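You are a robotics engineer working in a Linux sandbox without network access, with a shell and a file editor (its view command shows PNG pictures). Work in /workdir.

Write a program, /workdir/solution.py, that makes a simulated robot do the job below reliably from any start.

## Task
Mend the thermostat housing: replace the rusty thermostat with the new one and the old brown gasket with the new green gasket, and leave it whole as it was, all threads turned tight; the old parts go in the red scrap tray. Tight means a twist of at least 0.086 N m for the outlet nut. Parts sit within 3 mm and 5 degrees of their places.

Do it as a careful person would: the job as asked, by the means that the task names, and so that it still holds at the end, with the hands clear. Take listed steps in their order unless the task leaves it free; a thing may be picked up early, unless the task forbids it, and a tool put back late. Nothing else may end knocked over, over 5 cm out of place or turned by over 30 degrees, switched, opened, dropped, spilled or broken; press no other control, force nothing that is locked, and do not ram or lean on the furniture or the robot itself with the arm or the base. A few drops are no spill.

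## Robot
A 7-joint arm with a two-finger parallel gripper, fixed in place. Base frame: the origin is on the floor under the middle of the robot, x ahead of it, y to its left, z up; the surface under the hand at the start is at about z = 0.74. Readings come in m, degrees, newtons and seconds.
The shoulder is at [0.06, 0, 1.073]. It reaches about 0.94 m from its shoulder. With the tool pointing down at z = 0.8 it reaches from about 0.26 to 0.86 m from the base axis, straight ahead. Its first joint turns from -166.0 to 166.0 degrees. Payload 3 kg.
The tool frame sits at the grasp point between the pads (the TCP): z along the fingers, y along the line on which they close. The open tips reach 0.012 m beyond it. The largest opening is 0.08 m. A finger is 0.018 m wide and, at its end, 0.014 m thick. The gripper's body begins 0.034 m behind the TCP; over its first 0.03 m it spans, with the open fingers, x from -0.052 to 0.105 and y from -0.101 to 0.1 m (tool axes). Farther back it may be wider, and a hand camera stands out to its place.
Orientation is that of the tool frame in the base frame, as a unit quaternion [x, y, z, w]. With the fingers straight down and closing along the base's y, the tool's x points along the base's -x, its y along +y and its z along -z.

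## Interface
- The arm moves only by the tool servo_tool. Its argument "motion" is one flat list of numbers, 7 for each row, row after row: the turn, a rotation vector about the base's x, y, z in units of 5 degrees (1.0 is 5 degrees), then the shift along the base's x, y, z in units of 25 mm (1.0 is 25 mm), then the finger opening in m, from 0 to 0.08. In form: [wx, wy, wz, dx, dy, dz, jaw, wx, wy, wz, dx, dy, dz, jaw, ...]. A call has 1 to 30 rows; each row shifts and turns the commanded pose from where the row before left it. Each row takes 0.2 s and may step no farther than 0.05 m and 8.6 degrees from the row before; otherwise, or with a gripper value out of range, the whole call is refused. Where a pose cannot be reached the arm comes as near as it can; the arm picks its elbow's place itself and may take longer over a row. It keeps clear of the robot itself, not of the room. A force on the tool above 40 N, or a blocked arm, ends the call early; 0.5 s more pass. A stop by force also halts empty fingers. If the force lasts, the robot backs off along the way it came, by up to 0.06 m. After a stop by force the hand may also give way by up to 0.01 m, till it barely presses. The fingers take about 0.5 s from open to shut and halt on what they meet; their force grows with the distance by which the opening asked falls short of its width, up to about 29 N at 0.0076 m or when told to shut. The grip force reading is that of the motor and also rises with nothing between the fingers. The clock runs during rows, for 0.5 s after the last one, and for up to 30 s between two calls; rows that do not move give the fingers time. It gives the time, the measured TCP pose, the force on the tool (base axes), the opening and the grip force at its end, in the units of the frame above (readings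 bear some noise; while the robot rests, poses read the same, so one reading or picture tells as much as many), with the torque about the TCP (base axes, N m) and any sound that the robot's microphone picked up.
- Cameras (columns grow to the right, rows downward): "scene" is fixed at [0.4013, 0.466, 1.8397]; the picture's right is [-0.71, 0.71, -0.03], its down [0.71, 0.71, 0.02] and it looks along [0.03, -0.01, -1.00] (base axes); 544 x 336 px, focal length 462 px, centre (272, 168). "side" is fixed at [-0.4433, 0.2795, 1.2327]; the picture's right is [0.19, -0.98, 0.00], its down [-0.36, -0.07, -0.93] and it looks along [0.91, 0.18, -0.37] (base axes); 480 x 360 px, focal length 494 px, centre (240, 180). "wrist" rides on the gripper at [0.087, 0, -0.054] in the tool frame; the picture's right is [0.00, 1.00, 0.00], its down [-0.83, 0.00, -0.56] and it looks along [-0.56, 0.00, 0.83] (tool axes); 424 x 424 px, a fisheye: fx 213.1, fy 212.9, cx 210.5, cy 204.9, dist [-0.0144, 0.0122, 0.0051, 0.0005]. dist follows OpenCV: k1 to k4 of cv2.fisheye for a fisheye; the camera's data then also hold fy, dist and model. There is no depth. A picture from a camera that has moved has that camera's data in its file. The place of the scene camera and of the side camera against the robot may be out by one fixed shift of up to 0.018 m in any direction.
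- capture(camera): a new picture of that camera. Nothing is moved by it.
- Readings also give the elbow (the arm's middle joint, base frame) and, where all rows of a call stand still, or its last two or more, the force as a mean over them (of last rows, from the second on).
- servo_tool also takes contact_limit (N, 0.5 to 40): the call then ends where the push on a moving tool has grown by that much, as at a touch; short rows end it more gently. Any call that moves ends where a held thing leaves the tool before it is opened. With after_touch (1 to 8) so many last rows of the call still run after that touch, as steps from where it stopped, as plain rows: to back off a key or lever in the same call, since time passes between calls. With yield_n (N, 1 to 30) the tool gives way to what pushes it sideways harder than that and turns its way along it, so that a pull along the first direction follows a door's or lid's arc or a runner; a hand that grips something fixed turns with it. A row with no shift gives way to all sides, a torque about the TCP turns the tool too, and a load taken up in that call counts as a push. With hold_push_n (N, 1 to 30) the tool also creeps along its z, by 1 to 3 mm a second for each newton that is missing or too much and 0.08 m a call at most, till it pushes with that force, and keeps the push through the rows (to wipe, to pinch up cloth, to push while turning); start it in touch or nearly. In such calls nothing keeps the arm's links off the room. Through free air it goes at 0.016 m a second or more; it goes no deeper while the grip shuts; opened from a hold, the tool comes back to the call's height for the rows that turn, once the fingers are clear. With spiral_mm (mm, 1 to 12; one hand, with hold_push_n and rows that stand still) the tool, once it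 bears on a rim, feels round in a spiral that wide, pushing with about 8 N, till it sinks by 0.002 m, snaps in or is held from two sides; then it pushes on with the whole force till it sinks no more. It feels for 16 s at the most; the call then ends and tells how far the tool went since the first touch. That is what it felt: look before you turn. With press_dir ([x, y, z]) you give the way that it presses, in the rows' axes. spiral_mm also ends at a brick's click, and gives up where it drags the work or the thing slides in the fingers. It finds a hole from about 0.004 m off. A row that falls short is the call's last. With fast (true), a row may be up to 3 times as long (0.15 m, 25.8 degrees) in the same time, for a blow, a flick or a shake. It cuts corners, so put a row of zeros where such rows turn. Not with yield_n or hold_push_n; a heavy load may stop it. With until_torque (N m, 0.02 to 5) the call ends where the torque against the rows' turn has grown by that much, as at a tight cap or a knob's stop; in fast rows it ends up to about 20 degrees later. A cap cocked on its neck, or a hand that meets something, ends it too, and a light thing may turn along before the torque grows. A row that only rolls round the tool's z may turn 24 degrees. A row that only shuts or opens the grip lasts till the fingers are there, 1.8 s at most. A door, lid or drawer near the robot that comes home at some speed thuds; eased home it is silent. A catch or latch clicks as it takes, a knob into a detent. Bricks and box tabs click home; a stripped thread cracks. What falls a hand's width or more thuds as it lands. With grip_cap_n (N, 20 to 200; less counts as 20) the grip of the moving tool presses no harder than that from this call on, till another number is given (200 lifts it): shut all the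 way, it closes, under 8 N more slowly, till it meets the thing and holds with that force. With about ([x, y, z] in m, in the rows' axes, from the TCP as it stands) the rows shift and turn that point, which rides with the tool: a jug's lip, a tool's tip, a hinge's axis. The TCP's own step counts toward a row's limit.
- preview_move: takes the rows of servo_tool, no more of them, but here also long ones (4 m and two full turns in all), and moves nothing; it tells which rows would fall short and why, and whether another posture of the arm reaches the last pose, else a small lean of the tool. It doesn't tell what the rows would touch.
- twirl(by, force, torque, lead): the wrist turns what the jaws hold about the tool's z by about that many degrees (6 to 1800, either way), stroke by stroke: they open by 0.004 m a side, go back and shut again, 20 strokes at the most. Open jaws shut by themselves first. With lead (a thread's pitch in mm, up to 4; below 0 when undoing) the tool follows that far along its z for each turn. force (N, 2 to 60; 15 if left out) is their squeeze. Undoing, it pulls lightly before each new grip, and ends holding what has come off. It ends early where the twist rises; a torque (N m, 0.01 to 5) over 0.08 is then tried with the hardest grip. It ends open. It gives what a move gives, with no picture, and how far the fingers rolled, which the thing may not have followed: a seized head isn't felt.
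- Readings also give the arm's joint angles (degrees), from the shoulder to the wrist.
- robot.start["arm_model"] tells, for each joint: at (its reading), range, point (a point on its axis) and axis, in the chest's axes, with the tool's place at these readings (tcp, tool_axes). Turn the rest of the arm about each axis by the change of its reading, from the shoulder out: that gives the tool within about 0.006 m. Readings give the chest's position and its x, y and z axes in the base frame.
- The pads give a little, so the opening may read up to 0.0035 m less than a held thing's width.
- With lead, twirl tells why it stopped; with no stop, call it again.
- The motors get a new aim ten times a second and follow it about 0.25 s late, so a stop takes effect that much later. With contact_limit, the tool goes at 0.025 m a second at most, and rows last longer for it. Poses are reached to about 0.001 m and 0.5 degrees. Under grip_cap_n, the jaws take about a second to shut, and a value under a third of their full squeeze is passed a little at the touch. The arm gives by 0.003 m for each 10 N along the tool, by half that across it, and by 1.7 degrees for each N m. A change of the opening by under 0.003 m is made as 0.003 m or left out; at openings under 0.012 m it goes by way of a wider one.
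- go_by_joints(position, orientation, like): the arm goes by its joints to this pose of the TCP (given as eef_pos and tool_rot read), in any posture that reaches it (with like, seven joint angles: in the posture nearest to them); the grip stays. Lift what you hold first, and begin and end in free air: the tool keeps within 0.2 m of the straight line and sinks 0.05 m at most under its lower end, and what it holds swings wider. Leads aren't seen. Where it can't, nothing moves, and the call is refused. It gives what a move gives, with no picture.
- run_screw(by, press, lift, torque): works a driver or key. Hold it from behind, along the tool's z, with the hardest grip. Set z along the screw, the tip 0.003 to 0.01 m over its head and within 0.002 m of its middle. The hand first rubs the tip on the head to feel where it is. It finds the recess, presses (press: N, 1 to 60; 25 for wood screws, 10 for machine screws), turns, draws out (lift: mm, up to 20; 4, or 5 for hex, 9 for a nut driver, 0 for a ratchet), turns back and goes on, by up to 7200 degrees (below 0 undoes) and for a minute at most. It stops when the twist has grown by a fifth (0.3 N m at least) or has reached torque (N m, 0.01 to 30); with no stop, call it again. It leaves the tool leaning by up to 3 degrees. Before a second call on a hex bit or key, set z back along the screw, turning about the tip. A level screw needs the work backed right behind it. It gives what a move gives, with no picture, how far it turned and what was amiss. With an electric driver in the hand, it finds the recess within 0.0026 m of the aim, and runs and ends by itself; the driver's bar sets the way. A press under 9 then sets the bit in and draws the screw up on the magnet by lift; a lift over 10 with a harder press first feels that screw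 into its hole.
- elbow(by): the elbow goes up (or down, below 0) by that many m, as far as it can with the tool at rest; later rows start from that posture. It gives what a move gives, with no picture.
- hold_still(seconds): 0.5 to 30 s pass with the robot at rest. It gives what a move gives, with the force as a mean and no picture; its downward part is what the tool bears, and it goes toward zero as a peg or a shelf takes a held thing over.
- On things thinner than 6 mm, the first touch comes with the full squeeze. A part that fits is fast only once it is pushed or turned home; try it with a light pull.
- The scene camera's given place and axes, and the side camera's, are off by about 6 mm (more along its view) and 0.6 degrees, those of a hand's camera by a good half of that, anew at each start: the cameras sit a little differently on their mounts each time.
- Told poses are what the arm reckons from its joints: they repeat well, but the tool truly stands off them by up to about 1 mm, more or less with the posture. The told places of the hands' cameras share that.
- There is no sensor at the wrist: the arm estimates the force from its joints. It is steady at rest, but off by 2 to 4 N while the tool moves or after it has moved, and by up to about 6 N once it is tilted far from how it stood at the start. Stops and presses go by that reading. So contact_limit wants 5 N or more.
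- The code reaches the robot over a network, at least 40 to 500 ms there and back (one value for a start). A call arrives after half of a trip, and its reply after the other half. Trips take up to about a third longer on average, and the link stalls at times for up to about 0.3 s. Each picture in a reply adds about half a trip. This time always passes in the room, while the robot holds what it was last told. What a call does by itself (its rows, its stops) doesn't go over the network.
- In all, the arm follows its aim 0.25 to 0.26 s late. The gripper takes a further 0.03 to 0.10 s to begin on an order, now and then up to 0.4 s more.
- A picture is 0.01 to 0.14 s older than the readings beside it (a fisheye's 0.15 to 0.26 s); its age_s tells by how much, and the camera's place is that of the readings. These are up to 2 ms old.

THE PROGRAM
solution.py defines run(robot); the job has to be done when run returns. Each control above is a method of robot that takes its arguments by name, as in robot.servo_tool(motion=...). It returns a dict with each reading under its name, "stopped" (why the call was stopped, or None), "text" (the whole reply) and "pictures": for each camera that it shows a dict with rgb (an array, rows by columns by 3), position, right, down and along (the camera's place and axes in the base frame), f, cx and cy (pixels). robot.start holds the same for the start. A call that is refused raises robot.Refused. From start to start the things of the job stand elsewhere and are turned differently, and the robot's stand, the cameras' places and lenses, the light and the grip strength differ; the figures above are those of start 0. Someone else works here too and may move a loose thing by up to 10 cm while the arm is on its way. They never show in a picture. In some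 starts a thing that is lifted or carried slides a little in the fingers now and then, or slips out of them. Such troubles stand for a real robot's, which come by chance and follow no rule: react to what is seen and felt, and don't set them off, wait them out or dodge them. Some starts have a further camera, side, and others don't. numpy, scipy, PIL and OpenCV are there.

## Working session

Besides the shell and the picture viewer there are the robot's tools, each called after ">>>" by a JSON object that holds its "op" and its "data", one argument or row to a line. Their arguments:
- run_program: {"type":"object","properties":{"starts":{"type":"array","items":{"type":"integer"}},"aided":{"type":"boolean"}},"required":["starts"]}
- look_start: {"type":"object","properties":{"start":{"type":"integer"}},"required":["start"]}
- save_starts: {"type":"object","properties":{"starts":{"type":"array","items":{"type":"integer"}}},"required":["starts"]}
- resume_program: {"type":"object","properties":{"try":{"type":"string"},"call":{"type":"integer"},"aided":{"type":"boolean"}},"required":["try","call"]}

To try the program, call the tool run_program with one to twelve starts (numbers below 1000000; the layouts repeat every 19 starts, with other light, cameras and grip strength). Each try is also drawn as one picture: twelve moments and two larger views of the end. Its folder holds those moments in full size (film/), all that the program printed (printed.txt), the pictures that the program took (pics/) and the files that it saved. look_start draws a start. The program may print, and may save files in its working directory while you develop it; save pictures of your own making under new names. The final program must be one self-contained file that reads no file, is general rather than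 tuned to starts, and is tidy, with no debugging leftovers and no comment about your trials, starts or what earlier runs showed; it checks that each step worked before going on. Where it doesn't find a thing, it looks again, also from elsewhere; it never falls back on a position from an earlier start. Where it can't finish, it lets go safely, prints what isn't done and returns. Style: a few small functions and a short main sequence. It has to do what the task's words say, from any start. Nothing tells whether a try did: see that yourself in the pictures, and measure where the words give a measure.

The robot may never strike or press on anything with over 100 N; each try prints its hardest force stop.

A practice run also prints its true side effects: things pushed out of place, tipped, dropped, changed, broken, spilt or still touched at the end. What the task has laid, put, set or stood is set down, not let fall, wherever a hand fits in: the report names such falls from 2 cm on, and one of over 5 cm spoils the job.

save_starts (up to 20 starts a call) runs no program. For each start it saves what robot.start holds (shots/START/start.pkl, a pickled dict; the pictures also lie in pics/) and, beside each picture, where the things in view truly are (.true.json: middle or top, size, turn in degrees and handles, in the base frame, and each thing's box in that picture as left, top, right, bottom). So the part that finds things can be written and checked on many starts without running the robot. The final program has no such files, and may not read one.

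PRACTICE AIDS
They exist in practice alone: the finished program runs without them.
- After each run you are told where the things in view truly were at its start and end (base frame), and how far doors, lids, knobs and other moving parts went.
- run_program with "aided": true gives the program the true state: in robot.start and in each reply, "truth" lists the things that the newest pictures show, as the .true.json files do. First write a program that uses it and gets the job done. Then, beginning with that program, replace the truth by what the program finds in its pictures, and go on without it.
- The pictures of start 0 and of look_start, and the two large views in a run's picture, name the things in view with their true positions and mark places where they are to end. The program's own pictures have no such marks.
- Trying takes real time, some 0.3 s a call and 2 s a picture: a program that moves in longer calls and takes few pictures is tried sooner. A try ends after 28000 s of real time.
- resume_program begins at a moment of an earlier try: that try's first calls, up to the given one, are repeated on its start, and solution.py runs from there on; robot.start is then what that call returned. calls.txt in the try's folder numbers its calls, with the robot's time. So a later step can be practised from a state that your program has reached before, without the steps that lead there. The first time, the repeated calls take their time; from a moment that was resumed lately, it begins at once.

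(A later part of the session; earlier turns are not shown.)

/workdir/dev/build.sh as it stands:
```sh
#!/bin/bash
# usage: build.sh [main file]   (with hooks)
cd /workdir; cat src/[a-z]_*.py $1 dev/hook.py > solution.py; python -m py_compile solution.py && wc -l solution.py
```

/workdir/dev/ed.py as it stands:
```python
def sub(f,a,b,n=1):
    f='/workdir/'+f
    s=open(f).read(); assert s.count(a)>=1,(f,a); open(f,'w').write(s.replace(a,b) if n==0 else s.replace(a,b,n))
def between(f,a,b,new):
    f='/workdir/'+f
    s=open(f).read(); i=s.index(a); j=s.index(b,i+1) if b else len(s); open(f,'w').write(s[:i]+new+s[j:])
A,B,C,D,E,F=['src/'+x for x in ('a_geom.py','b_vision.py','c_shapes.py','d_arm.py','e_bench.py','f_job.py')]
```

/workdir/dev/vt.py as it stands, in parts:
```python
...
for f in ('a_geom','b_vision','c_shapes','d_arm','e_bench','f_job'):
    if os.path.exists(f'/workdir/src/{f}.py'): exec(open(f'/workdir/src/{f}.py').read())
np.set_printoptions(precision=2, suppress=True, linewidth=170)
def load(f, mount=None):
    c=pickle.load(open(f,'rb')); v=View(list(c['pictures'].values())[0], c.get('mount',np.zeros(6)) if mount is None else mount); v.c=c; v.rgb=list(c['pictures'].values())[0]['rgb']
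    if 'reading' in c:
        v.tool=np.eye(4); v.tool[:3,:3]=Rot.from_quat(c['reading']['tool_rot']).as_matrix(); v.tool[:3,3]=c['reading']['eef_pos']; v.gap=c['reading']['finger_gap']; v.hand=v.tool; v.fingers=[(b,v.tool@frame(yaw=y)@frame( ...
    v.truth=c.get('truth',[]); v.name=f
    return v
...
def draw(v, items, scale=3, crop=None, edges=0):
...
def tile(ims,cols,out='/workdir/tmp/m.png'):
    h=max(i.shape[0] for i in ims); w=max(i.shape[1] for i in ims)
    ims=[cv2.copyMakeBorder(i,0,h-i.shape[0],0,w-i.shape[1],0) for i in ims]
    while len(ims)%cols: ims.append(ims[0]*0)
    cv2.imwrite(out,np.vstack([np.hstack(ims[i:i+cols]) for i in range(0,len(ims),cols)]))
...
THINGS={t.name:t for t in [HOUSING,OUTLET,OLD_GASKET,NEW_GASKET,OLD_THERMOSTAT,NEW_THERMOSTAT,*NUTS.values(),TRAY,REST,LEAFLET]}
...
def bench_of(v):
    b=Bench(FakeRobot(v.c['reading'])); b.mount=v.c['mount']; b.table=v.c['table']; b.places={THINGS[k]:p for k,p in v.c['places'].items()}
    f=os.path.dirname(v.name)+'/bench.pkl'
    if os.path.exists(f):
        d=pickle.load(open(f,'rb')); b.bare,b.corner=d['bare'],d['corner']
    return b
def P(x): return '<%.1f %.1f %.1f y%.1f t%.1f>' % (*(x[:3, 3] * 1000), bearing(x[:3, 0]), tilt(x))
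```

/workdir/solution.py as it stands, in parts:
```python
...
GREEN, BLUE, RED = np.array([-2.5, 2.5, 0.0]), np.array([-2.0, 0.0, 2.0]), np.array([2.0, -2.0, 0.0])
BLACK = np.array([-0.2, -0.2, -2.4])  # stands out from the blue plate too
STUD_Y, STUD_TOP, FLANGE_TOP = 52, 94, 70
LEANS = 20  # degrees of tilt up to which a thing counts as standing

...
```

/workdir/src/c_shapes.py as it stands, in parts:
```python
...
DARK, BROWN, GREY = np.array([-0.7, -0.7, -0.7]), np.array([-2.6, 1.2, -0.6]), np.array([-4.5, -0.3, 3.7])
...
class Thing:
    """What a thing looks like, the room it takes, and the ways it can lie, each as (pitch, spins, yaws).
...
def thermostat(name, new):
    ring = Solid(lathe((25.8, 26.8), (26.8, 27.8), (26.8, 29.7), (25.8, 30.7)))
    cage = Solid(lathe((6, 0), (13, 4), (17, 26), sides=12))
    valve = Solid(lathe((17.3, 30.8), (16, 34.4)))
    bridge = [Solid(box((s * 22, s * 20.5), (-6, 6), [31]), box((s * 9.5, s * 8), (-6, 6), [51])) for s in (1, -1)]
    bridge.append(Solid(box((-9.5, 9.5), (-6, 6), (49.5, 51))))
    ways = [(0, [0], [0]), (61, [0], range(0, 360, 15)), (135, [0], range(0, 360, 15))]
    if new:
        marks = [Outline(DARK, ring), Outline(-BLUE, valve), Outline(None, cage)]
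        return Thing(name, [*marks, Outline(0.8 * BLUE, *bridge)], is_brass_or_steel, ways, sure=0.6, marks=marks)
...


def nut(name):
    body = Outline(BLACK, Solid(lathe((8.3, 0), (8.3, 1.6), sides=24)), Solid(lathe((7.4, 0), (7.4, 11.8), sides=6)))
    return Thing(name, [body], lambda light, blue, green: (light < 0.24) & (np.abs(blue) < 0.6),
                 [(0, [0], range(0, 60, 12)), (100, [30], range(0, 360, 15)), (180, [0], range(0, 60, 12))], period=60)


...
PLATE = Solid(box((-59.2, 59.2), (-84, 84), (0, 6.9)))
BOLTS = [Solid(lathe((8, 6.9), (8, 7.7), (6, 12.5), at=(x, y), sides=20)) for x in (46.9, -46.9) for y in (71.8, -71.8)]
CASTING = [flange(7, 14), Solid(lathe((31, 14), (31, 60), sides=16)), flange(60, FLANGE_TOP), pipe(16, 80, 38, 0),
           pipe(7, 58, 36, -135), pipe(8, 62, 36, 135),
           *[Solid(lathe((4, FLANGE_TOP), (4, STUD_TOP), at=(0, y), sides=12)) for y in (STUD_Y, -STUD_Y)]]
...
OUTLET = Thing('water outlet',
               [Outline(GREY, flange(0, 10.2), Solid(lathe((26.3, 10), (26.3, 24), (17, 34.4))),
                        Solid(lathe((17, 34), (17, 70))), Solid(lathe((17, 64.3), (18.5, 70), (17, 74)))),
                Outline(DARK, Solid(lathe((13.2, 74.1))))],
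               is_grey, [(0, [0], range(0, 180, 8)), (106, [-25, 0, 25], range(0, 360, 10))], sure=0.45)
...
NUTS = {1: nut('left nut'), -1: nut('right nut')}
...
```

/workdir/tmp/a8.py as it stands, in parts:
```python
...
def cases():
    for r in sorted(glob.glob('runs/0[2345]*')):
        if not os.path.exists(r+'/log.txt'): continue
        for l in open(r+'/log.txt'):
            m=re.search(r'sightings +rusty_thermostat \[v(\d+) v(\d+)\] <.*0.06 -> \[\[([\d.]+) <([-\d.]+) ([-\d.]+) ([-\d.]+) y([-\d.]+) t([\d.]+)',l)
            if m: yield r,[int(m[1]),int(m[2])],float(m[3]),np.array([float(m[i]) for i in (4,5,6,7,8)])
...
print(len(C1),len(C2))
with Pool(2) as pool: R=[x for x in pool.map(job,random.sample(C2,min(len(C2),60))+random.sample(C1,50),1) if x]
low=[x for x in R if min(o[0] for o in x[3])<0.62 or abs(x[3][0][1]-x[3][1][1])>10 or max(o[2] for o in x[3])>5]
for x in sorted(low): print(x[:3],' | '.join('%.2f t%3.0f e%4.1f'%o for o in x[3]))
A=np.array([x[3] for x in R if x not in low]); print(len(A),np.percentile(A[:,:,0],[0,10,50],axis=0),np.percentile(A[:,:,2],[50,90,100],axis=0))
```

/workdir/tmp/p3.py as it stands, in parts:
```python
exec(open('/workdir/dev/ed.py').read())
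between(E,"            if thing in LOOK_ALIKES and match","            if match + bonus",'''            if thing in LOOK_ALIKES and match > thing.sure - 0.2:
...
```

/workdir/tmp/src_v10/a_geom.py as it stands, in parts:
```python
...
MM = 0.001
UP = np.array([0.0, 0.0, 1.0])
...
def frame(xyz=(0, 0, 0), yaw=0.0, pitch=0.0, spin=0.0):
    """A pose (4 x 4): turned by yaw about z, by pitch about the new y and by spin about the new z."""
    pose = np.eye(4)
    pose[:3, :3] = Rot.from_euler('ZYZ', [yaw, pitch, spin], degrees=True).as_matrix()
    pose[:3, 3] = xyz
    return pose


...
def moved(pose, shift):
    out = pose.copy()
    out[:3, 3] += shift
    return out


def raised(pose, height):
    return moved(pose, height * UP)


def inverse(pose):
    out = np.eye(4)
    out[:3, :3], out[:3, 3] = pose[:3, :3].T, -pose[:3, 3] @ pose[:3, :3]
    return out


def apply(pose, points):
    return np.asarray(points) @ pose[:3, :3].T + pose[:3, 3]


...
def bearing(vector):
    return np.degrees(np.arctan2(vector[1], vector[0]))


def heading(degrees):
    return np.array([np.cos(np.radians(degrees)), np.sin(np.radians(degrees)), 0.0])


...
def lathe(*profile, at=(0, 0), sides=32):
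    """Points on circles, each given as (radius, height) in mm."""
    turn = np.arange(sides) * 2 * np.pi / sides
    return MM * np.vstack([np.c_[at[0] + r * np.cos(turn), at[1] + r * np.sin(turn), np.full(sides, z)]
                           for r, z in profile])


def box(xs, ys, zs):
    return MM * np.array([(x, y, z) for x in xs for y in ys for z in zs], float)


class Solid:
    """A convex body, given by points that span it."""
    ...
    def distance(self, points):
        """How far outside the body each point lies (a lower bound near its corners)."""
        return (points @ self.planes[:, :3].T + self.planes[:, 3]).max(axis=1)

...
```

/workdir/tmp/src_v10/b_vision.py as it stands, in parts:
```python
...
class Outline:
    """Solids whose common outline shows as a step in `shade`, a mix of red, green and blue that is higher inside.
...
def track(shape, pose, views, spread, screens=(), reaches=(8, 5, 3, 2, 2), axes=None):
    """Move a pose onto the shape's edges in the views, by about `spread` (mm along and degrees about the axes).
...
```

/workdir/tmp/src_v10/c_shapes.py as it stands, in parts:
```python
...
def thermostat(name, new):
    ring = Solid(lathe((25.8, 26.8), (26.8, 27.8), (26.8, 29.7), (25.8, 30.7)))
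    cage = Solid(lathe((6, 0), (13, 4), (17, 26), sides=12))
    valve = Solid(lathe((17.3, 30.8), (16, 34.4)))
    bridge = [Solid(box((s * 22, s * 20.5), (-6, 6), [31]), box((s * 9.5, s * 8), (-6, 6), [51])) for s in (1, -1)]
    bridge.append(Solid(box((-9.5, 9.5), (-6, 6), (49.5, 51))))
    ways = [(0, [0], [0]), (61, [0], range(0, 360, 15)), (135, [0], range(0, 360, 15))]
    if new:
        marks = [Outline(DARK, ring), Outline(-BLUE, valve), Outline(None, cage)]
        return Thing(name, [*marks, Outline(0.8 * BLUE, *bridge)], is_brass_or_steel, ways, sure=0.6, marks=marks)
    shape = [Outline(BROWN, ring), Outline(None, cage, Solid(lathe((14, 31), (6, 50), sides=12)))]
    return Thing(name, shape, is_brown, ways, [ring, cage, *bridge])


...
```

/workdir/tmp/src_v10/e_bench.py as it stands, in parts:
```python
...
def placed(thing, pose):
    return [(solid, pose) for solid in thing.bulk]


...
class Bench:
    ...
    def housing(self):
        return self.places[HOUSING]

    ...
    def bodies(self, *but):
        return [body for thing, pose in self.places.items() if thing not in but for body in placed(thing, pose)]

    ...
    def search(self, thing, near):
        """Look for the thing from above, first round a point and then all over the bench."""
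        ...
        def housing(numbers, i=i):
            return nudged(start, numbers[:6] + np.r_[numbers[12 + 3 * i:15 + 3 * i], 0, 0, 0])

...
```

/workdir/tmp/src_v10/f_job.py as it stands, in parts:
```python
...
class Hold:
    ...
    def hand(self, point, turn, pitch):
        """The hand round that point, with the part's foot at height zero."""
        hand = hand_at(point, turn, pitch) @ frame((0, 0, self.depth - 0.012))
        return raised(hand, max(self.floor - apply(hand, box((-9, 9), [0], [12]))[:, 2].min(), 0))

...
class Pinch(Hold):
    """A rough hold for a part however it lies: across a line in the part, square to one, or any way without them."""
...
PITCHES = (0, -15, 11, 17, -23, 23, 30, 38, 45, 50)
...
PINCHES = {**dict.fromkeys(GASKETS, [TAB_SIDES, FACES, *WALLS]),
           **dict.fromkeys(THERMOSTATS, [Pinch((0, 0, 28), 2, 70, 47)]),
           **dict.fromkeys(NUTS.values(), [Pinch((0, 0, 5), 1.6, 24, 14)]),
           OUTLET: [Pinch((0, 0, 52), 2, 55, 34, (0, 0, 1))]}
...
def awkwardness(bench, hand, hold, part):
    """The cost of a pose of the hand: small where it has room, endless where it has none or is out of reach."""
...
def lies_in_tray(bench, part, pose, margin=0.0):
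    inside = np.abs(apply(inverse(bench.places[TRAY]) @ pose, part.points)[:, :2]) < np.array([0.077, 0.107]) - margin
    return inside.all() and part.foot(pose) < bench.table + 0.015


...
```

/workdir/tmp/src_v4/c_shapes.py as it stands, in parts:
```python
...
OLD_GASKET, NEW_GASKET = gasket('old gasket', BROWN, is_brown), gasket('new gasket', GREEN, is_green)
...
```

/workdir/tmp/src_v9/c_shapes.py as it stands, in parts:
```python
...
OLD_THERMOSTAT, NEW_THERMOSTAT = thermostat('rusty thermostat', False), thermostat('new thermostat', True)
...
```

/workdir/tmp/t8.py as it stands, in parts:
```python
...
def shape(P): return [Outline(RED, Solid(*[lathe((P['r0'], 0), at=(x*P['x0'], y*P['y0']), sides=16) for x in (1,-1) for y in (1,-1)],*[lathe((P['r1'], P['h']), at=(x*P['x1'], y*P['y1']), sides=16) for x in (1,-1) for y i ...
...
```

```bash
cd /workdir; python - <<'E'
exec(open('/workdir/dev/ed.py').read())
if 'Outline(BROWN, ring, cage)' not in open('/workdir/'+C).read():
    sub(C,'''    shape = [Outline(BROWN, ring), Outline(None, cage, Solid(lathe((14, 31), (6, 50), sides=12)))]
    return Thing(name, shape, is_brown, ways, [ring, cage, *bridge])''','''    shape = [Outline(BROWN, ring, cage), Outline(None, Solid(lathe((14, 31), (6, 50), sides=12)))]
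    return Thing(name, shape, is_brown, ways, [ring, cage, *bridge], sure=0.5)''')
E
grep -n "sure=0.5)" src/c_shapes.py; cat > tmp/a9.py <<'E'
from multiprocessing import Pool
exec(open('/workdir/dev/vt.py').read())
fs=sorted(glob.glob(f'runs/059_start97/v*.pkl'),key=lambda f:int(f.split('/v')[1][:-4]))
v=load(fs[-1]); be=bench_of(v); d=pickle.load(open(f'runs/059_start97/bench.pkl','rb'))
be.places={THINGS[k]:p for k,p in d['places'].items()}; nut=NUTS[1]
print(P(inverse(be.housing)@be.places[nut]),P(be.housing))
full=dict(be.places); hold=PINCHES[nut][0]
def ok(pose,drop):
    be.places={t:p for t,p in full.items() if t not in drop}
    foot=nut.foot(pose); pt=apply(pose,hold.point)-foot*UP
    for pitch in PITCHES:
        for yaw in range(0,360,15):
            if awkwardness(be,raised(hold.hand(pt,yaw,pitch),foot),hold,nut)<np.inf: return True
    return False
print('97:',[ok(full[nut],dr) for dr in ((),(OUTLET,),(OUTLET,NEW_GASKET,NEW_THERMOSTAT))])
def cell(xy):
    x,y=xy; on=abs(x)<60 and abs(y)<85
    pose=be.housing@frame((x*MM,y*MM,0.007 if on else 0))
    if distance(placed(nut,raised(pose,0.001)),[(s,be.housing) for s in CASTING])<0: return '#'
    return '.' if ok(pose,()) else 'o' if ok(pose,(OUTLET,NEW_GASKET,NEW_THERMOSTAT)) else 'X'
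xs=range(45,-136,-15); ys=range(135,-136,-15)
with Pool(2) as pool: R=pool.map(cell,[(x,y) for x in xs for y in ys],4)
for i,x in enumerate(xs): print('%5d'%x,' '.join(R[i*len(ys):(i+1)*len(ys)]))
E
timeout 560 python tmp/a9.py
```

```text
74:    return Thing(name, shape, is_brown, ways, [ring, cage, *bridge], sure=0.5)
<-33.1 53.8 15.3 y40.7 t95.6> <480.6 622.4 739.7 y45.0 t0.0>
97: [False, False, False]
   45 . X X X X X X X X X X X X X . X . . .
   30 . . X X X X X # # # # # X X X X . . .
   15 X . . X X # # # # # # # # # X X . . .
    0 . . . X o # # # # # # # # # o X . . .
  -15 . . . X . # # # # # # # # # X X . . .
  -30 . . . X X X X # # # # # X X o X . . .
  -45 . . . . . . . X X o X X X . . X . . .
  -60 . . . . X X X X X X X X X X X . . . .
  -75 . . . . . . . . . . . . . . . . . . .
  -90 . . . . . . . . . . . . . . . . . . .
 -105 . . . . . . . . . . . . . . . . . . .
 -120 . . . . . . . . . . . . . . . . . . .
 -135 . . . . . . . . . . . . . . . . . . .
```

```bash
cd /workdir; cat > tmp/drag.py <<'E'
def plan_drag(bench, part):
    pose = bench.places[part]
    top = np.array([*apply(pose, part.middle)[:2], apply(pose, part.points)[:, 2].max()])
    out = bearing(top - bench.housing[:3, 3])
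    ways = [(abs(turn), 0.025 * heading(out + turn)) for turn in range(-90, 91, 15)]
    ways = [(t, way) for t, way in ways if all(distance(placed(part, moved(pose, share * way + 0.002 * UP)), bench.bodies(part)) > 0 for share in (0.5, 1))]
    hands = [(0.002 * abs(pitch), FINGERTIP.hand(top, turn, pitch)) for turn in range(0, 360, 15) for pitch in PITCHES]
    out = []
    for cost, hand in hands:
        tip = apply(hand, box((-9, 9), [0], [12])); low = tip[tip[:, 2] < tip[:, 2].min() + 1e-4].mean(axis=0)
        hand = moved(hand, top - low)
        a = awkwardness(bench, hand, FINGERTIP, part)
        if a < np.inf:
            for t, way in ways:
                b = awkwardness(bench, moved(hand, way), FINGERTIP, part)
                if b < np.inf: return (cost + a + b, hand, way)
FINGERTIP = Pinch((0, 0, 0), 0, 0, 0, depth=0)
E
cat > tmp/a10.py <<'E'
from multiprocessing import Pool
exec(open('/workdir/dev/vt.py').read()); exec(open('/workdir/tmp/drag.py').read())
for r,side in (('053_start78',-1),('053_start80',-1),('059_start97',1)):
    fs=sorted(glob.glob(f'runs/{r}/v*.pkl'),key=lambda f:int(f.split('/v')[1][:-4]))
    v=load(fs[-1]); be=bench_of(v); d=pickle.load(open(f'runs/{r}/bench.pkl','rb'))
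    be.places={THINGS[k]:p for k,p in d['places'].items()}; nut=NUTS[side]
    p=plan_drag(be,nut); print(r,p and (p[0],P(inverse(be.housing)@p[1]),p[2]@be.housing[:3,:3]*1000))
def cell(xy):
    x,y=xy; on=abs(x)<=60 and abs(y)<85
    pose=be.housing@frame((x*MM,y*MM,0.007 if on else 0)); be.places[nut]=pose
    if distance(placed(nut,raised(pose,0.001)),[(s,be.housing) for s in CASTING+BOLTS+[PLATE]])<0: return '#'
    hold=PINCHES[nut][0]
    if any(awkwardness(be,h,hold,nut)<np.inf for c,h in hold.hands(nut,pose)[::5]): return '.'
    return 'o' if plan_drag(be,nut) else 'X'
xs=range(45,-91,-15); ys=range(105,-106,-15)
with Pool(2) as pool: R=pool.map(cell,[(x,y) for x in xs for y in ys],4)
for i,x in enumerate(xs): print('%5d'%x,' '.join(R[i*len(ys):(i+1)*len(ys)]))
E
timeout 560 python tmp/a10.py
```

```text
053_start78 None
053_start80 (np.float64(1.482909136609401), '<-70.3 -19.7 30.5 y-30.0 t135.0>', array([-7.27, 23.92,  0.  ]))
059_start97 None
   45 X # # # X X X X X X X # # # .
   30 X # o X X # # # # # X X o # .
   15 . # o # # # # # # # # # X # .
    0 . # X # # # # # # # # # X # .
  -15 . # . # # # # # # # # # X # .
  -30 . # o X X # # # # # X X o # .
  -45 . # # # . X X X X X X # # # .
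  -60 . # # . . X X X X o . . # # .
  -75 . . . . . . . . . . . . . . .
  -90 . . . . . . . . . . . . . . .
```

```bash
cd /workdir; dev/res.sh 059_start91:439:5:7
```

```text
1852 solution.py
```

>>> {"op": "resume_program", "data": {
  "try": "059_start91",
  "call": 439,
  "aided": true
}}

```text
start 91: the program ran to its end; ended at 934 s after 99 calls; force stops 0; side effects: none; picture: runs/060_start91/film.png
truly, at the start (base frame, m): new thermostat middle [0.41, 0.248, 0.765], turned -43.0 degrees; new green gasket middle [0.652, 0.23, 0.749], turned 118.0 degrees; water outlet middle [0.445, 0.516, 0.85], turned -45.0 degrees; outlet nut middle [0.409, 0.553, 0.829], turned -45.0 degrees; outlet nut middle [0.482, 0.479, 0.829], turned -45.0 degrees; old brown gasket middle [0.438, 0.509, 0.819], turned -45.0 degrees; red scrap tray inside top [0.24, 0.721, 0.744], turned -45.0 degrees
truly, at the end (base frame, m): 
The thermostat and the gasket are replaced, both nuts are tight and the old parts lie in the tray.
```

```bash
cd /workdir; dev/lg.sh 060_start91 0 200 150 | grep -v -E "plan_pick.*None" | head -30 | cut -c1-170; sed -n '/^def lower/,/^def let_go/p' src/f_job.py | head -3; python -m pyflakes --version 2>&1 | head -1
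```

```text
 0 0.0 > scrap rusty_thermostat
 7 777.5 = sightings scrap_tray [v0 v1] <239.9 721.8 740.1 y44.9 t0.0> 0.06 -> [[0.9509 <239.9 721.8 740.1 y44.9 t0.0>] [0.5543 <230.8 730.9 740.1 y44
 7 777.5 = inspect -> <239.9 721.8 740.1 y44.9 t0.0> (0.7s)
 7 777.5 > search rusty_thermostat [0.445 0.5171 0.7401]
 16 797.3 = sightings rusty_thermostat [v2 v3 v4] -> [[0.6281 <364.5 580.6 748.4 y-133.4 t59.7>] [0.6281 <364.5 580.5 748.4 y-133.4 t59.7>] [0.4531 <3
 22 813.0 = sightings rusty_thermostat [v5 v6] <364.5 580.6 748.4 y-133.4 t59.7> 0.06 -> [[0.6215 <364.9 580.2 749.7 y-132.6 t59.7>] [0.5982 <364.9 58
 22 813.0 = inspect -> <364.9 580.2 749.7 y-132.6 t59.7> (1.6s)
 22 813.0 = search -> <364.9 580.2 749.7 y-132.6 t59.7> (8.1s)
 22 813.0 = plan_pick rusty_thermostat -> [0.7487 <343.7 564.0 770.1 y-142.6 t165.0> 0.1262] (0.3s)
 22 813.0 > pick rusty_thermostat <343.7 564.0 770.1 y-142.6 t165.0> 
 36 831.8 in_hand match 0.77 shift [ 0.6 -0.2 0. ] turn [ 0. -0.1 -0.6]
 40 840.7 in_hand match 0.75 shift [-0. -0.2 -0.1] turn [ 0. 0.3 -0.1]
 44 847.4 = lower -> -0.0004629 (0.5s)
 46 850.1 > scrap rusty_thermostat
 53 859.9 = sightings scrap_tray [v9 v10] <239.9 721.8 740.1 y44.9 t0.0> 0.06 -> [[0.9636 <240.4 721.7 740.1 y45.0 t0.0>] [0.9342 <240.4 721.7 740.1 y
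 53 859.9 = inspect -> <240.4 721.7 740.1 y45.0 t0.0> (0.7s)
 60 869.5 = sightings rusty_thermostat [v11 v12] <299.7 688.0 743.7 y-24.5 t0.4> 0.06 -> [[0.4033 <299.3 689.3 743.5 y-24.7 t1.9>] [0.2446 <278.9 690.
 60 869.5 = inspect -> <298.8 688.7 743.5 y-24.7 t0.0> (0.6s)
 60 869.5 = scrap -> True (1.3s)
 60 869.5 > fit new_thermostat
 67 882.9 = sightings new_thermostat [v13 v14] <410.1 248.3 740.1 y1.2 t0.0> 0.06 -> [[0.7489 <410.2 248.7 739.3 y2.6 t0.1>] [0.7189 <410.2 248.7 739.
 67 882.9 = inspect -> <410.2 248.8 740.1 y-42.1 t0.0> (1.5s)
 67 882.9 = plan_pick new_thermostat -> [0.08549 <411.9 247.2 792.7 y-42.1 t157.0> 0.06055] (0.1s)
 67 882.9 > pick new_thermostat <411.9 247.2 792.7 y-42.1 t157.0> 
 78 898.5 in_hand match 0.71 shift [-0.2 0.1 0.2] turn [ 0.3 -0.4 -0.2]
 82 906.0 in_hand match 0.63 shift [-0.5 -0.2 0.4] turn [ 0.1 -0.4 -0.2]
 88 918.0 stop: row 27: touch ask [0.4471, 0.5152, 0.8325] F [2.3, 0.5, 3.3] gap 0.0118
 88 918.0 = lower -> -0.0004454 (0.4s)
 90 920.3 > fit new_thermostat
 97 929.6 = sightings new_thermostat [v17 v18] <445.6 517.4 779.7 y-44.8 t0.3> 0.06 -> [[0.639 <446.2 517.2 780.8 y-43.1 t2.0>] [0.6082 <446.2 517.2 7
def lower(bench, goal, shift):
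    """Carry the part to its goal, so far shifted, and lower it till it touches. Returns how high it then stands."""
    arm, part, target = bench.arm, bench.load[0], moved(hover(bench, goal), shift)
python3.13: No module named pyflakes
```

```bash
cd /workdir; cat > tmp/a11.py <<'E'
import re,random
from multiprocessing import Pool
exec(open('/workdir/dev/vt.py').read())
t=OLD_THERMOSTAT; ring,cage=t.bulk[:2]; top=t.shape[1].solids[0]
SH=[BROWN,np.array([-3.2,1.6,0.0]),np.array([-3.5,2.0,-0.6]),np.array([-4.0,1.8,-0.6])]
VAR=[[Outline(s,ring,cage),Outline(None,top)] for s in SH]
def cases():
    for r in sorted(glob.glob('runs/0[3456]*')):
        if not os.path.exists(r+'/log.txt'): continue
        for l in open(r+'/log.txt'):
            m=re.search(r'sightings +rusty_thermostat \[v(\d+) v(\d+)\] <.*0.06 -> \[\[([\d.]+) <([-\d.]+) ([-\d.]+) ([-\d.]+) y([-\d.]+) t([\d.]+)',l)
            if m and float(m[3])>0.38: yield r,[int(m[1]),int(m[2])],float(m[3]),np.array([float(m[i]) for i in (4,5,6,7,8)])
def job(c):
    r,ids,m0,p0=c
    try:
        vs=[load(f'{r}/v{i}.pkl') for i in ids]; be=bench_of(vs[-1]); out=[]
    except Exception: return None
    pose=frame(p0[:3]*MM,p0[3],p0[4])
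    kind='tray' if lies_in_tray(be,t,frame(p0[:3]*MM),-0.03) else 'seat' if p0[2]>775 and p0[4]<10 else 'other'
    if kind=='other' or p0[4]>10: return None
    for sh in VAR: out.append(track(sh,pose,vs,(8,8,5,3,3,8),be.bodies(t),(7,4,2,2))[0])
    return r[5:],ids[0],kind,out
with Pool(2) as pool: R=[x for x in pool.map(job,list(cases()),1) if x]
for k in ('tray','seat'):
    A=np.array([x[3] for x in R if x[2]==k]); print(k,len(A)); print(np.percentile(A,[0,3,10,50],axis=0))
low=sorted([x for x in R if x[2]=='tray'],key=lambda x:x[3][0])[:4]; print(low)
ims=[]
for x in low:
    for i in (0,1):
        v=load(f'runs/{x[0]}/v{x[1]+i}.pkl'); be=bench_of(v); m,p=track(t.shape,be.places[t],[v],(8,8,1,1,1,8),be.bodies(t))
        ims.append(draw(v,[(t.shape,p,be.bodies(t))],3,130,2))
tile(ims,4)
E
timeout 560 python tmp/a11.py
```

```text
tray 120
[[0.37 0.48 0.47 0.48]
 [0.5  0.62 0.61 0.6 ]
 [0.56 0.63 0.63 0.63]
 [0.63 0.71 0.7  0.69]]
seat 71
[[0.66 0.65 0.65 0.66]
 [0.67 0.66 0.67 0.67]
 [0.68 0.67 0.67 0.68]
 [0.7  0.69 0.69 0.69]]
[('060_start91', 11, 'tray', [np.float64(0.3739722529900526), np.float64(0.4789846819140591), np.float64(0.47244590318838964), np.float64(0.4764761688528232)]), ('053_start84', 55, 'tray', [np.float64(0.42108319083434803), np.float64(0.5395139051807094), np.float64(0.5169622013010697), np.float64(0.5067508229568942)]), ('053_start84', 109, 'tray', [np.float64(0.49026479101634063), np.float64(0.5558650678352676), np.float64(0.5492514591424752), np.float64(0.5554252069092579)]), ('035_start59', 45, 'tray', [np.float64(0.49353391079891784), np.float64(0.6284853521787158), np.float64(0.6299059145791504), np.float64(0.6270966149294409)])]
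```

View /workdir/tmp/m.png

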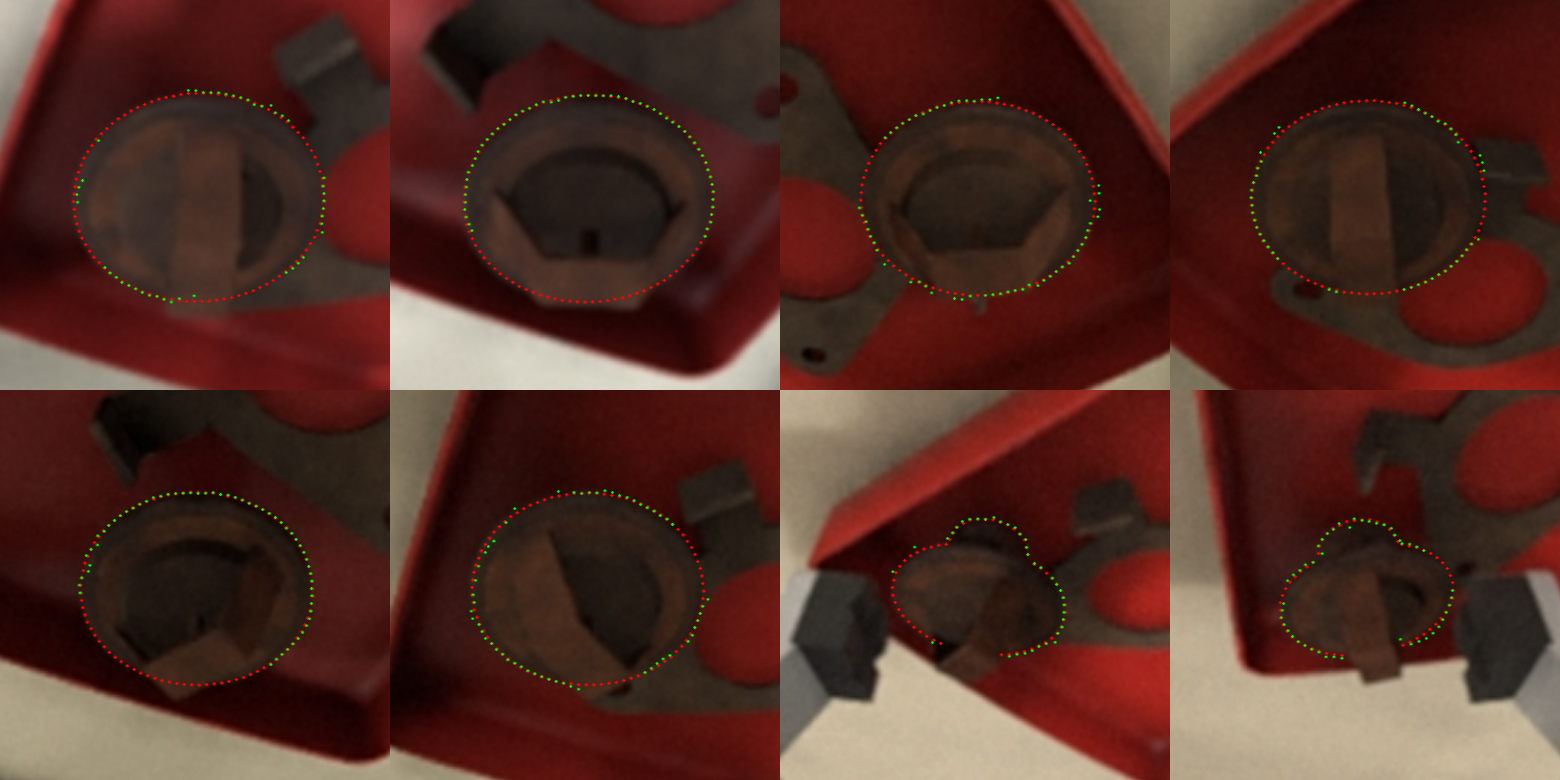

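```bash
cd /workdir; sed -i 's/^SH=.*/SH=[BROWN,np.array([-3.5,2.0,-1.0])]/' tmp/a11.py; timeout 250 python tmp/a11.py | head -10; sed -i 's/^ring,cage=.*/ring,cage=OLD_THERMOSTAT.bulk[:2]; top=OLD_THERMOSTAT.shape[1].solids[0]/; s/^VAR=.*/VAR=[OLD_THERMOSTAT.shape,[Outline(np.array([-3.5,2.0,-1.0]),ring,cage),Outline(None,top)]]/; s/runs\/0\[2345\]\*/runs\/0[456]*/; s/random.sample(C1,50)/random.sample(C1,10)/; s/^for x in sorted(low): print/for x in sorted(low):\n  if max(o[0] for o in x[3])>0: print/' tmp/a8.py; timeout 320 python tmp/a8.py
```

```text
tray 120
[[0.37 0.45]
 [0.5  0.59]
 [0.56 0.61]
 [0.63 0.68]]
seat 71
[[0.66 0.66]
 [0.67 0.67]
 [0.68 0.68]
 [0.7  0.7 ]]
83 85
('040_start67', 85, 0) 0.57 t  1 e 0.8 | 0.63 t  4 e 0.7
('053_start78', 54, 0) 0.59 t  1 e 0.8 | 0.66 t  1 e 0.7
('053_start86', 138, 0) 0.59 t  1 e 1.3 | 0.62 t  1 e 1.3
('059_start88', 70, 61) 0.60 t 56 e 2.0 | 0.62 t 56 e 2.1
('059_start90', 133, 0) 0.61 t  2 e 0.9 | 0.63 t  2 e 1.0
('059_start91', 56, -1) 0.59 t 60 e-1.0 | 0.60 t 60 e-1.0
('059_start91', 58, -1) 0.13 t 65 e-1.0 | 0.07 t 55 e-1.0
('059_start91', 60, -1) 0.48 t 63 e-1.0 | 0.49 t 63 e-1.0
('059_start91', 71, -1) 0.42 t124 e-1.0 | 0.45 t 60 e-1.0
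('059_start91', 79, -1) 0.58 t 60 e-1.0 | 0.60 t 60 e-1.0
('059_start91', 85, -1) 0.37 t 64 e-1.0 | 0.39 t 64 e-1.0
('059_start91', 92, -1) 0.43 t 66 e-1.0 | 0.32 t135 e-1.0
('059_start91', 94, -1) 0.47 t 63 e-1.0 | 0.45 t 64 e-1.0
('059_start91', 96, -1) 0.38 t 66 e-1.0 | 0.42 t 66 e-1.0
('059_start91', 98, -1) 0.50 t 59 e-1.0 | 0.55 t 59 e-1.0
('059_start91', 103, -1) 0.40 t 60 e-1.0 | 0.34 t131 e-1.0
('059_start91', 105, -1) 0.31 t136 e-1.0 | 0.33 t136 e-1.0
('059_start91', 107, -1) 0.37 t132 e-1.0 | 0.39 t132 e-1.0
('059_start91', 111, -1) 0.32 t136 e-1.0 | 0.40 t 56 e-1.0
('059_start91', 113, -1) 0.35 t133 e-1.0 | 0.38 t133 e-1.0
('059_start91', 115, -1) 0.33 t135 e-1.0 | 0.35 t134 e-1.0
('059_start91', 122, -1) 0.39 t 61 e-1.0 | 0.41 t 62 e-1.0
('059_start91', 124, -1) 0.44 t 62 e-1.0 | 0.47 t 62 e-1.0
('059_start91', 131, -1) 0.31 t130 e-1.0 | 0.32 t131 e-1.0
('059_start91', 137, -1) 0.29 t138 e-1.0 | 0.34 t141 e-1.0
('059_start91', 139, -1) 0.31 t 66 e-1.0 | 0.33 t 65 e-1.0
('059_start91', 143, -1) 0.30 t132 e-1.0 | 0.32 t  2 e-1.0
('059_start93', 74, 61) 0.56 t 60 e 0.9 | 0.59 t 60 e 0.9
('059_start93', 111, 61) 0.28 t 56 e55.4 | 0.35 t 66 e39.5
('059_start93', 116, 61) 0.58 t 58 e 1.4 | 0.61 t 58 e 2.0
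('059_start93', 118, 61) 0.39 t138 e 6.2 | 0.59 t 58 e 3.8
('059_start93', 120, 61) 0.41 t138 e 5.5 | 0.61 t 57 e 2.9
('059_start93', 122, 61) 0.56 t 56 e 2.9 | 0.61 t 57 e 3.5
('059_start93', 124, 61) 0.43 t138 e 5.8 | 0.45 t138 e 5.8
('059_start93', 129, 61) 0.38 t 63 e 4.7 | 0.42 t 63 e 5.0
('059_start93', 131, 61) 0.41 t136 e 2.4 | 0.62 t 57 e 4.2
('059_start93', 139, 61) 0.40 t 71 e17.2 | 0.56 t 57 e 1.6
('059_start93', 141, 61) 0.38 t137 e 5.4 | 0.61 t 56 e 2.0
('059_start93', 146, 61) 0.41 t121 e 7.1 | 0.56 t 57 e 3.1
('059_start93', 210, 61) 0.38 t142 e11.5 | 0.56 t 57 e 2.4
('059_start97', 49, 0) 0.60 t  1 e 0.6 | 0.66 t  1 e 0.6
('060_start91', 11, -1) 0.40 t  2 e-1.0 | 0.49 t  2 e-1.0
25 [[0.62 0.64]
 [0.65 0.68]
 [0.71 0.72]] [[1.03 1.06]
 [2.07 2.08]
 [2.9  2.9 ]]
```

```bash
cd /workdir; python - <<'E'
exec(open('/workdir/dev/ed.py').read())
sub(C,'''BLACK = np.array([-0.2, -0.2, -2.4])  # stands out from the blue plate too
''','''BLACK = np.array([-0.2, -0.2, -2.4])  # stands out from the blue plate too
RUST = np.array([-3.5, 2.0, -1.0])  # stands out from the shaded tray too
''')
sub(C,'Outline(BROWN, ring, cage)','Outline(RUST, ring, cage)')
E
cat src/[a-z]_*.py > solution.py; rm -rf tmp/src_v11; cp -r src tmp/src_v11; cp solution.py tmp/solution_061.py; python -m py_compile solution.py; awk 'length>120' solution.py; wc -l solution.py
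grep -n -i -E "truth|pickle|open\(|debug|start [0-9]|trial run|earlier run|todo|print\(" solution.py
python - <<'E'
import ast,re
s=open('/workdir/solution.py').read(); t=ast.parse(s)
names=set()
for n in ast.walk(t):
    if isinstance(n,(ast.FunctionDef,ast.ClassDef)): names.add(n.name)
for n in t.body:
    if isinstance(n,ast.Assign):
        for x in n.targets:
            for y in ast.walk(x):
                if isinstance(y,ast.Name): names.add(y.id)
print('unused:',[n for n in names if len(re.findall(r'\b'+n+r'\b',s))<2])
print('longest:',sorted([(n.end_lineno-n.lineno+1,n.name) for n in ast.walk(t) if isinstance(n,ast.FunctionDef)])[-5:])
E
cat tmp/ends.py
```

```text
1753 solution.py
1526:            print(f'While trying to {name}: {mishap}.')
1750:        print('The thermostat and the gasket are replaced, both nuts are tight and the old parts lie in the tray.')
1752:        print(f'Stopped: {trouble}. Not done:', '; '.join(step[0] for step in steps))
unused: []
longest: [(25, 'guesses'), (25, 'inspect'), (25, 'survey'), (26, 'sightings'), (32, 'fit_edges')]
import sys,glob,cv2,numpy as np
ims=[]
for d in sorted(glob.glob(f'runs/{sys.argv[1]}_*')):
    f=sorted(glob.glob(d+'/film/*.png'))[-1]; im=cv2.imread(f); im=cv2.resize(im,(520,int(520*im.shape[0]/im.shape[1])),interpolation=cv2.INTER_AREA)
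    cv2.putText(im,d[9:],(5,18),0,0.6,(0,255,255),2); ims.append(im)
while len(ims)%3: ims.append(ims[0]*0)
cv2.imwrite('tmp/m.png',np.vstack([np.hstack(ims[i:i+3]) for i in range(0,len(ims),3)]))
```

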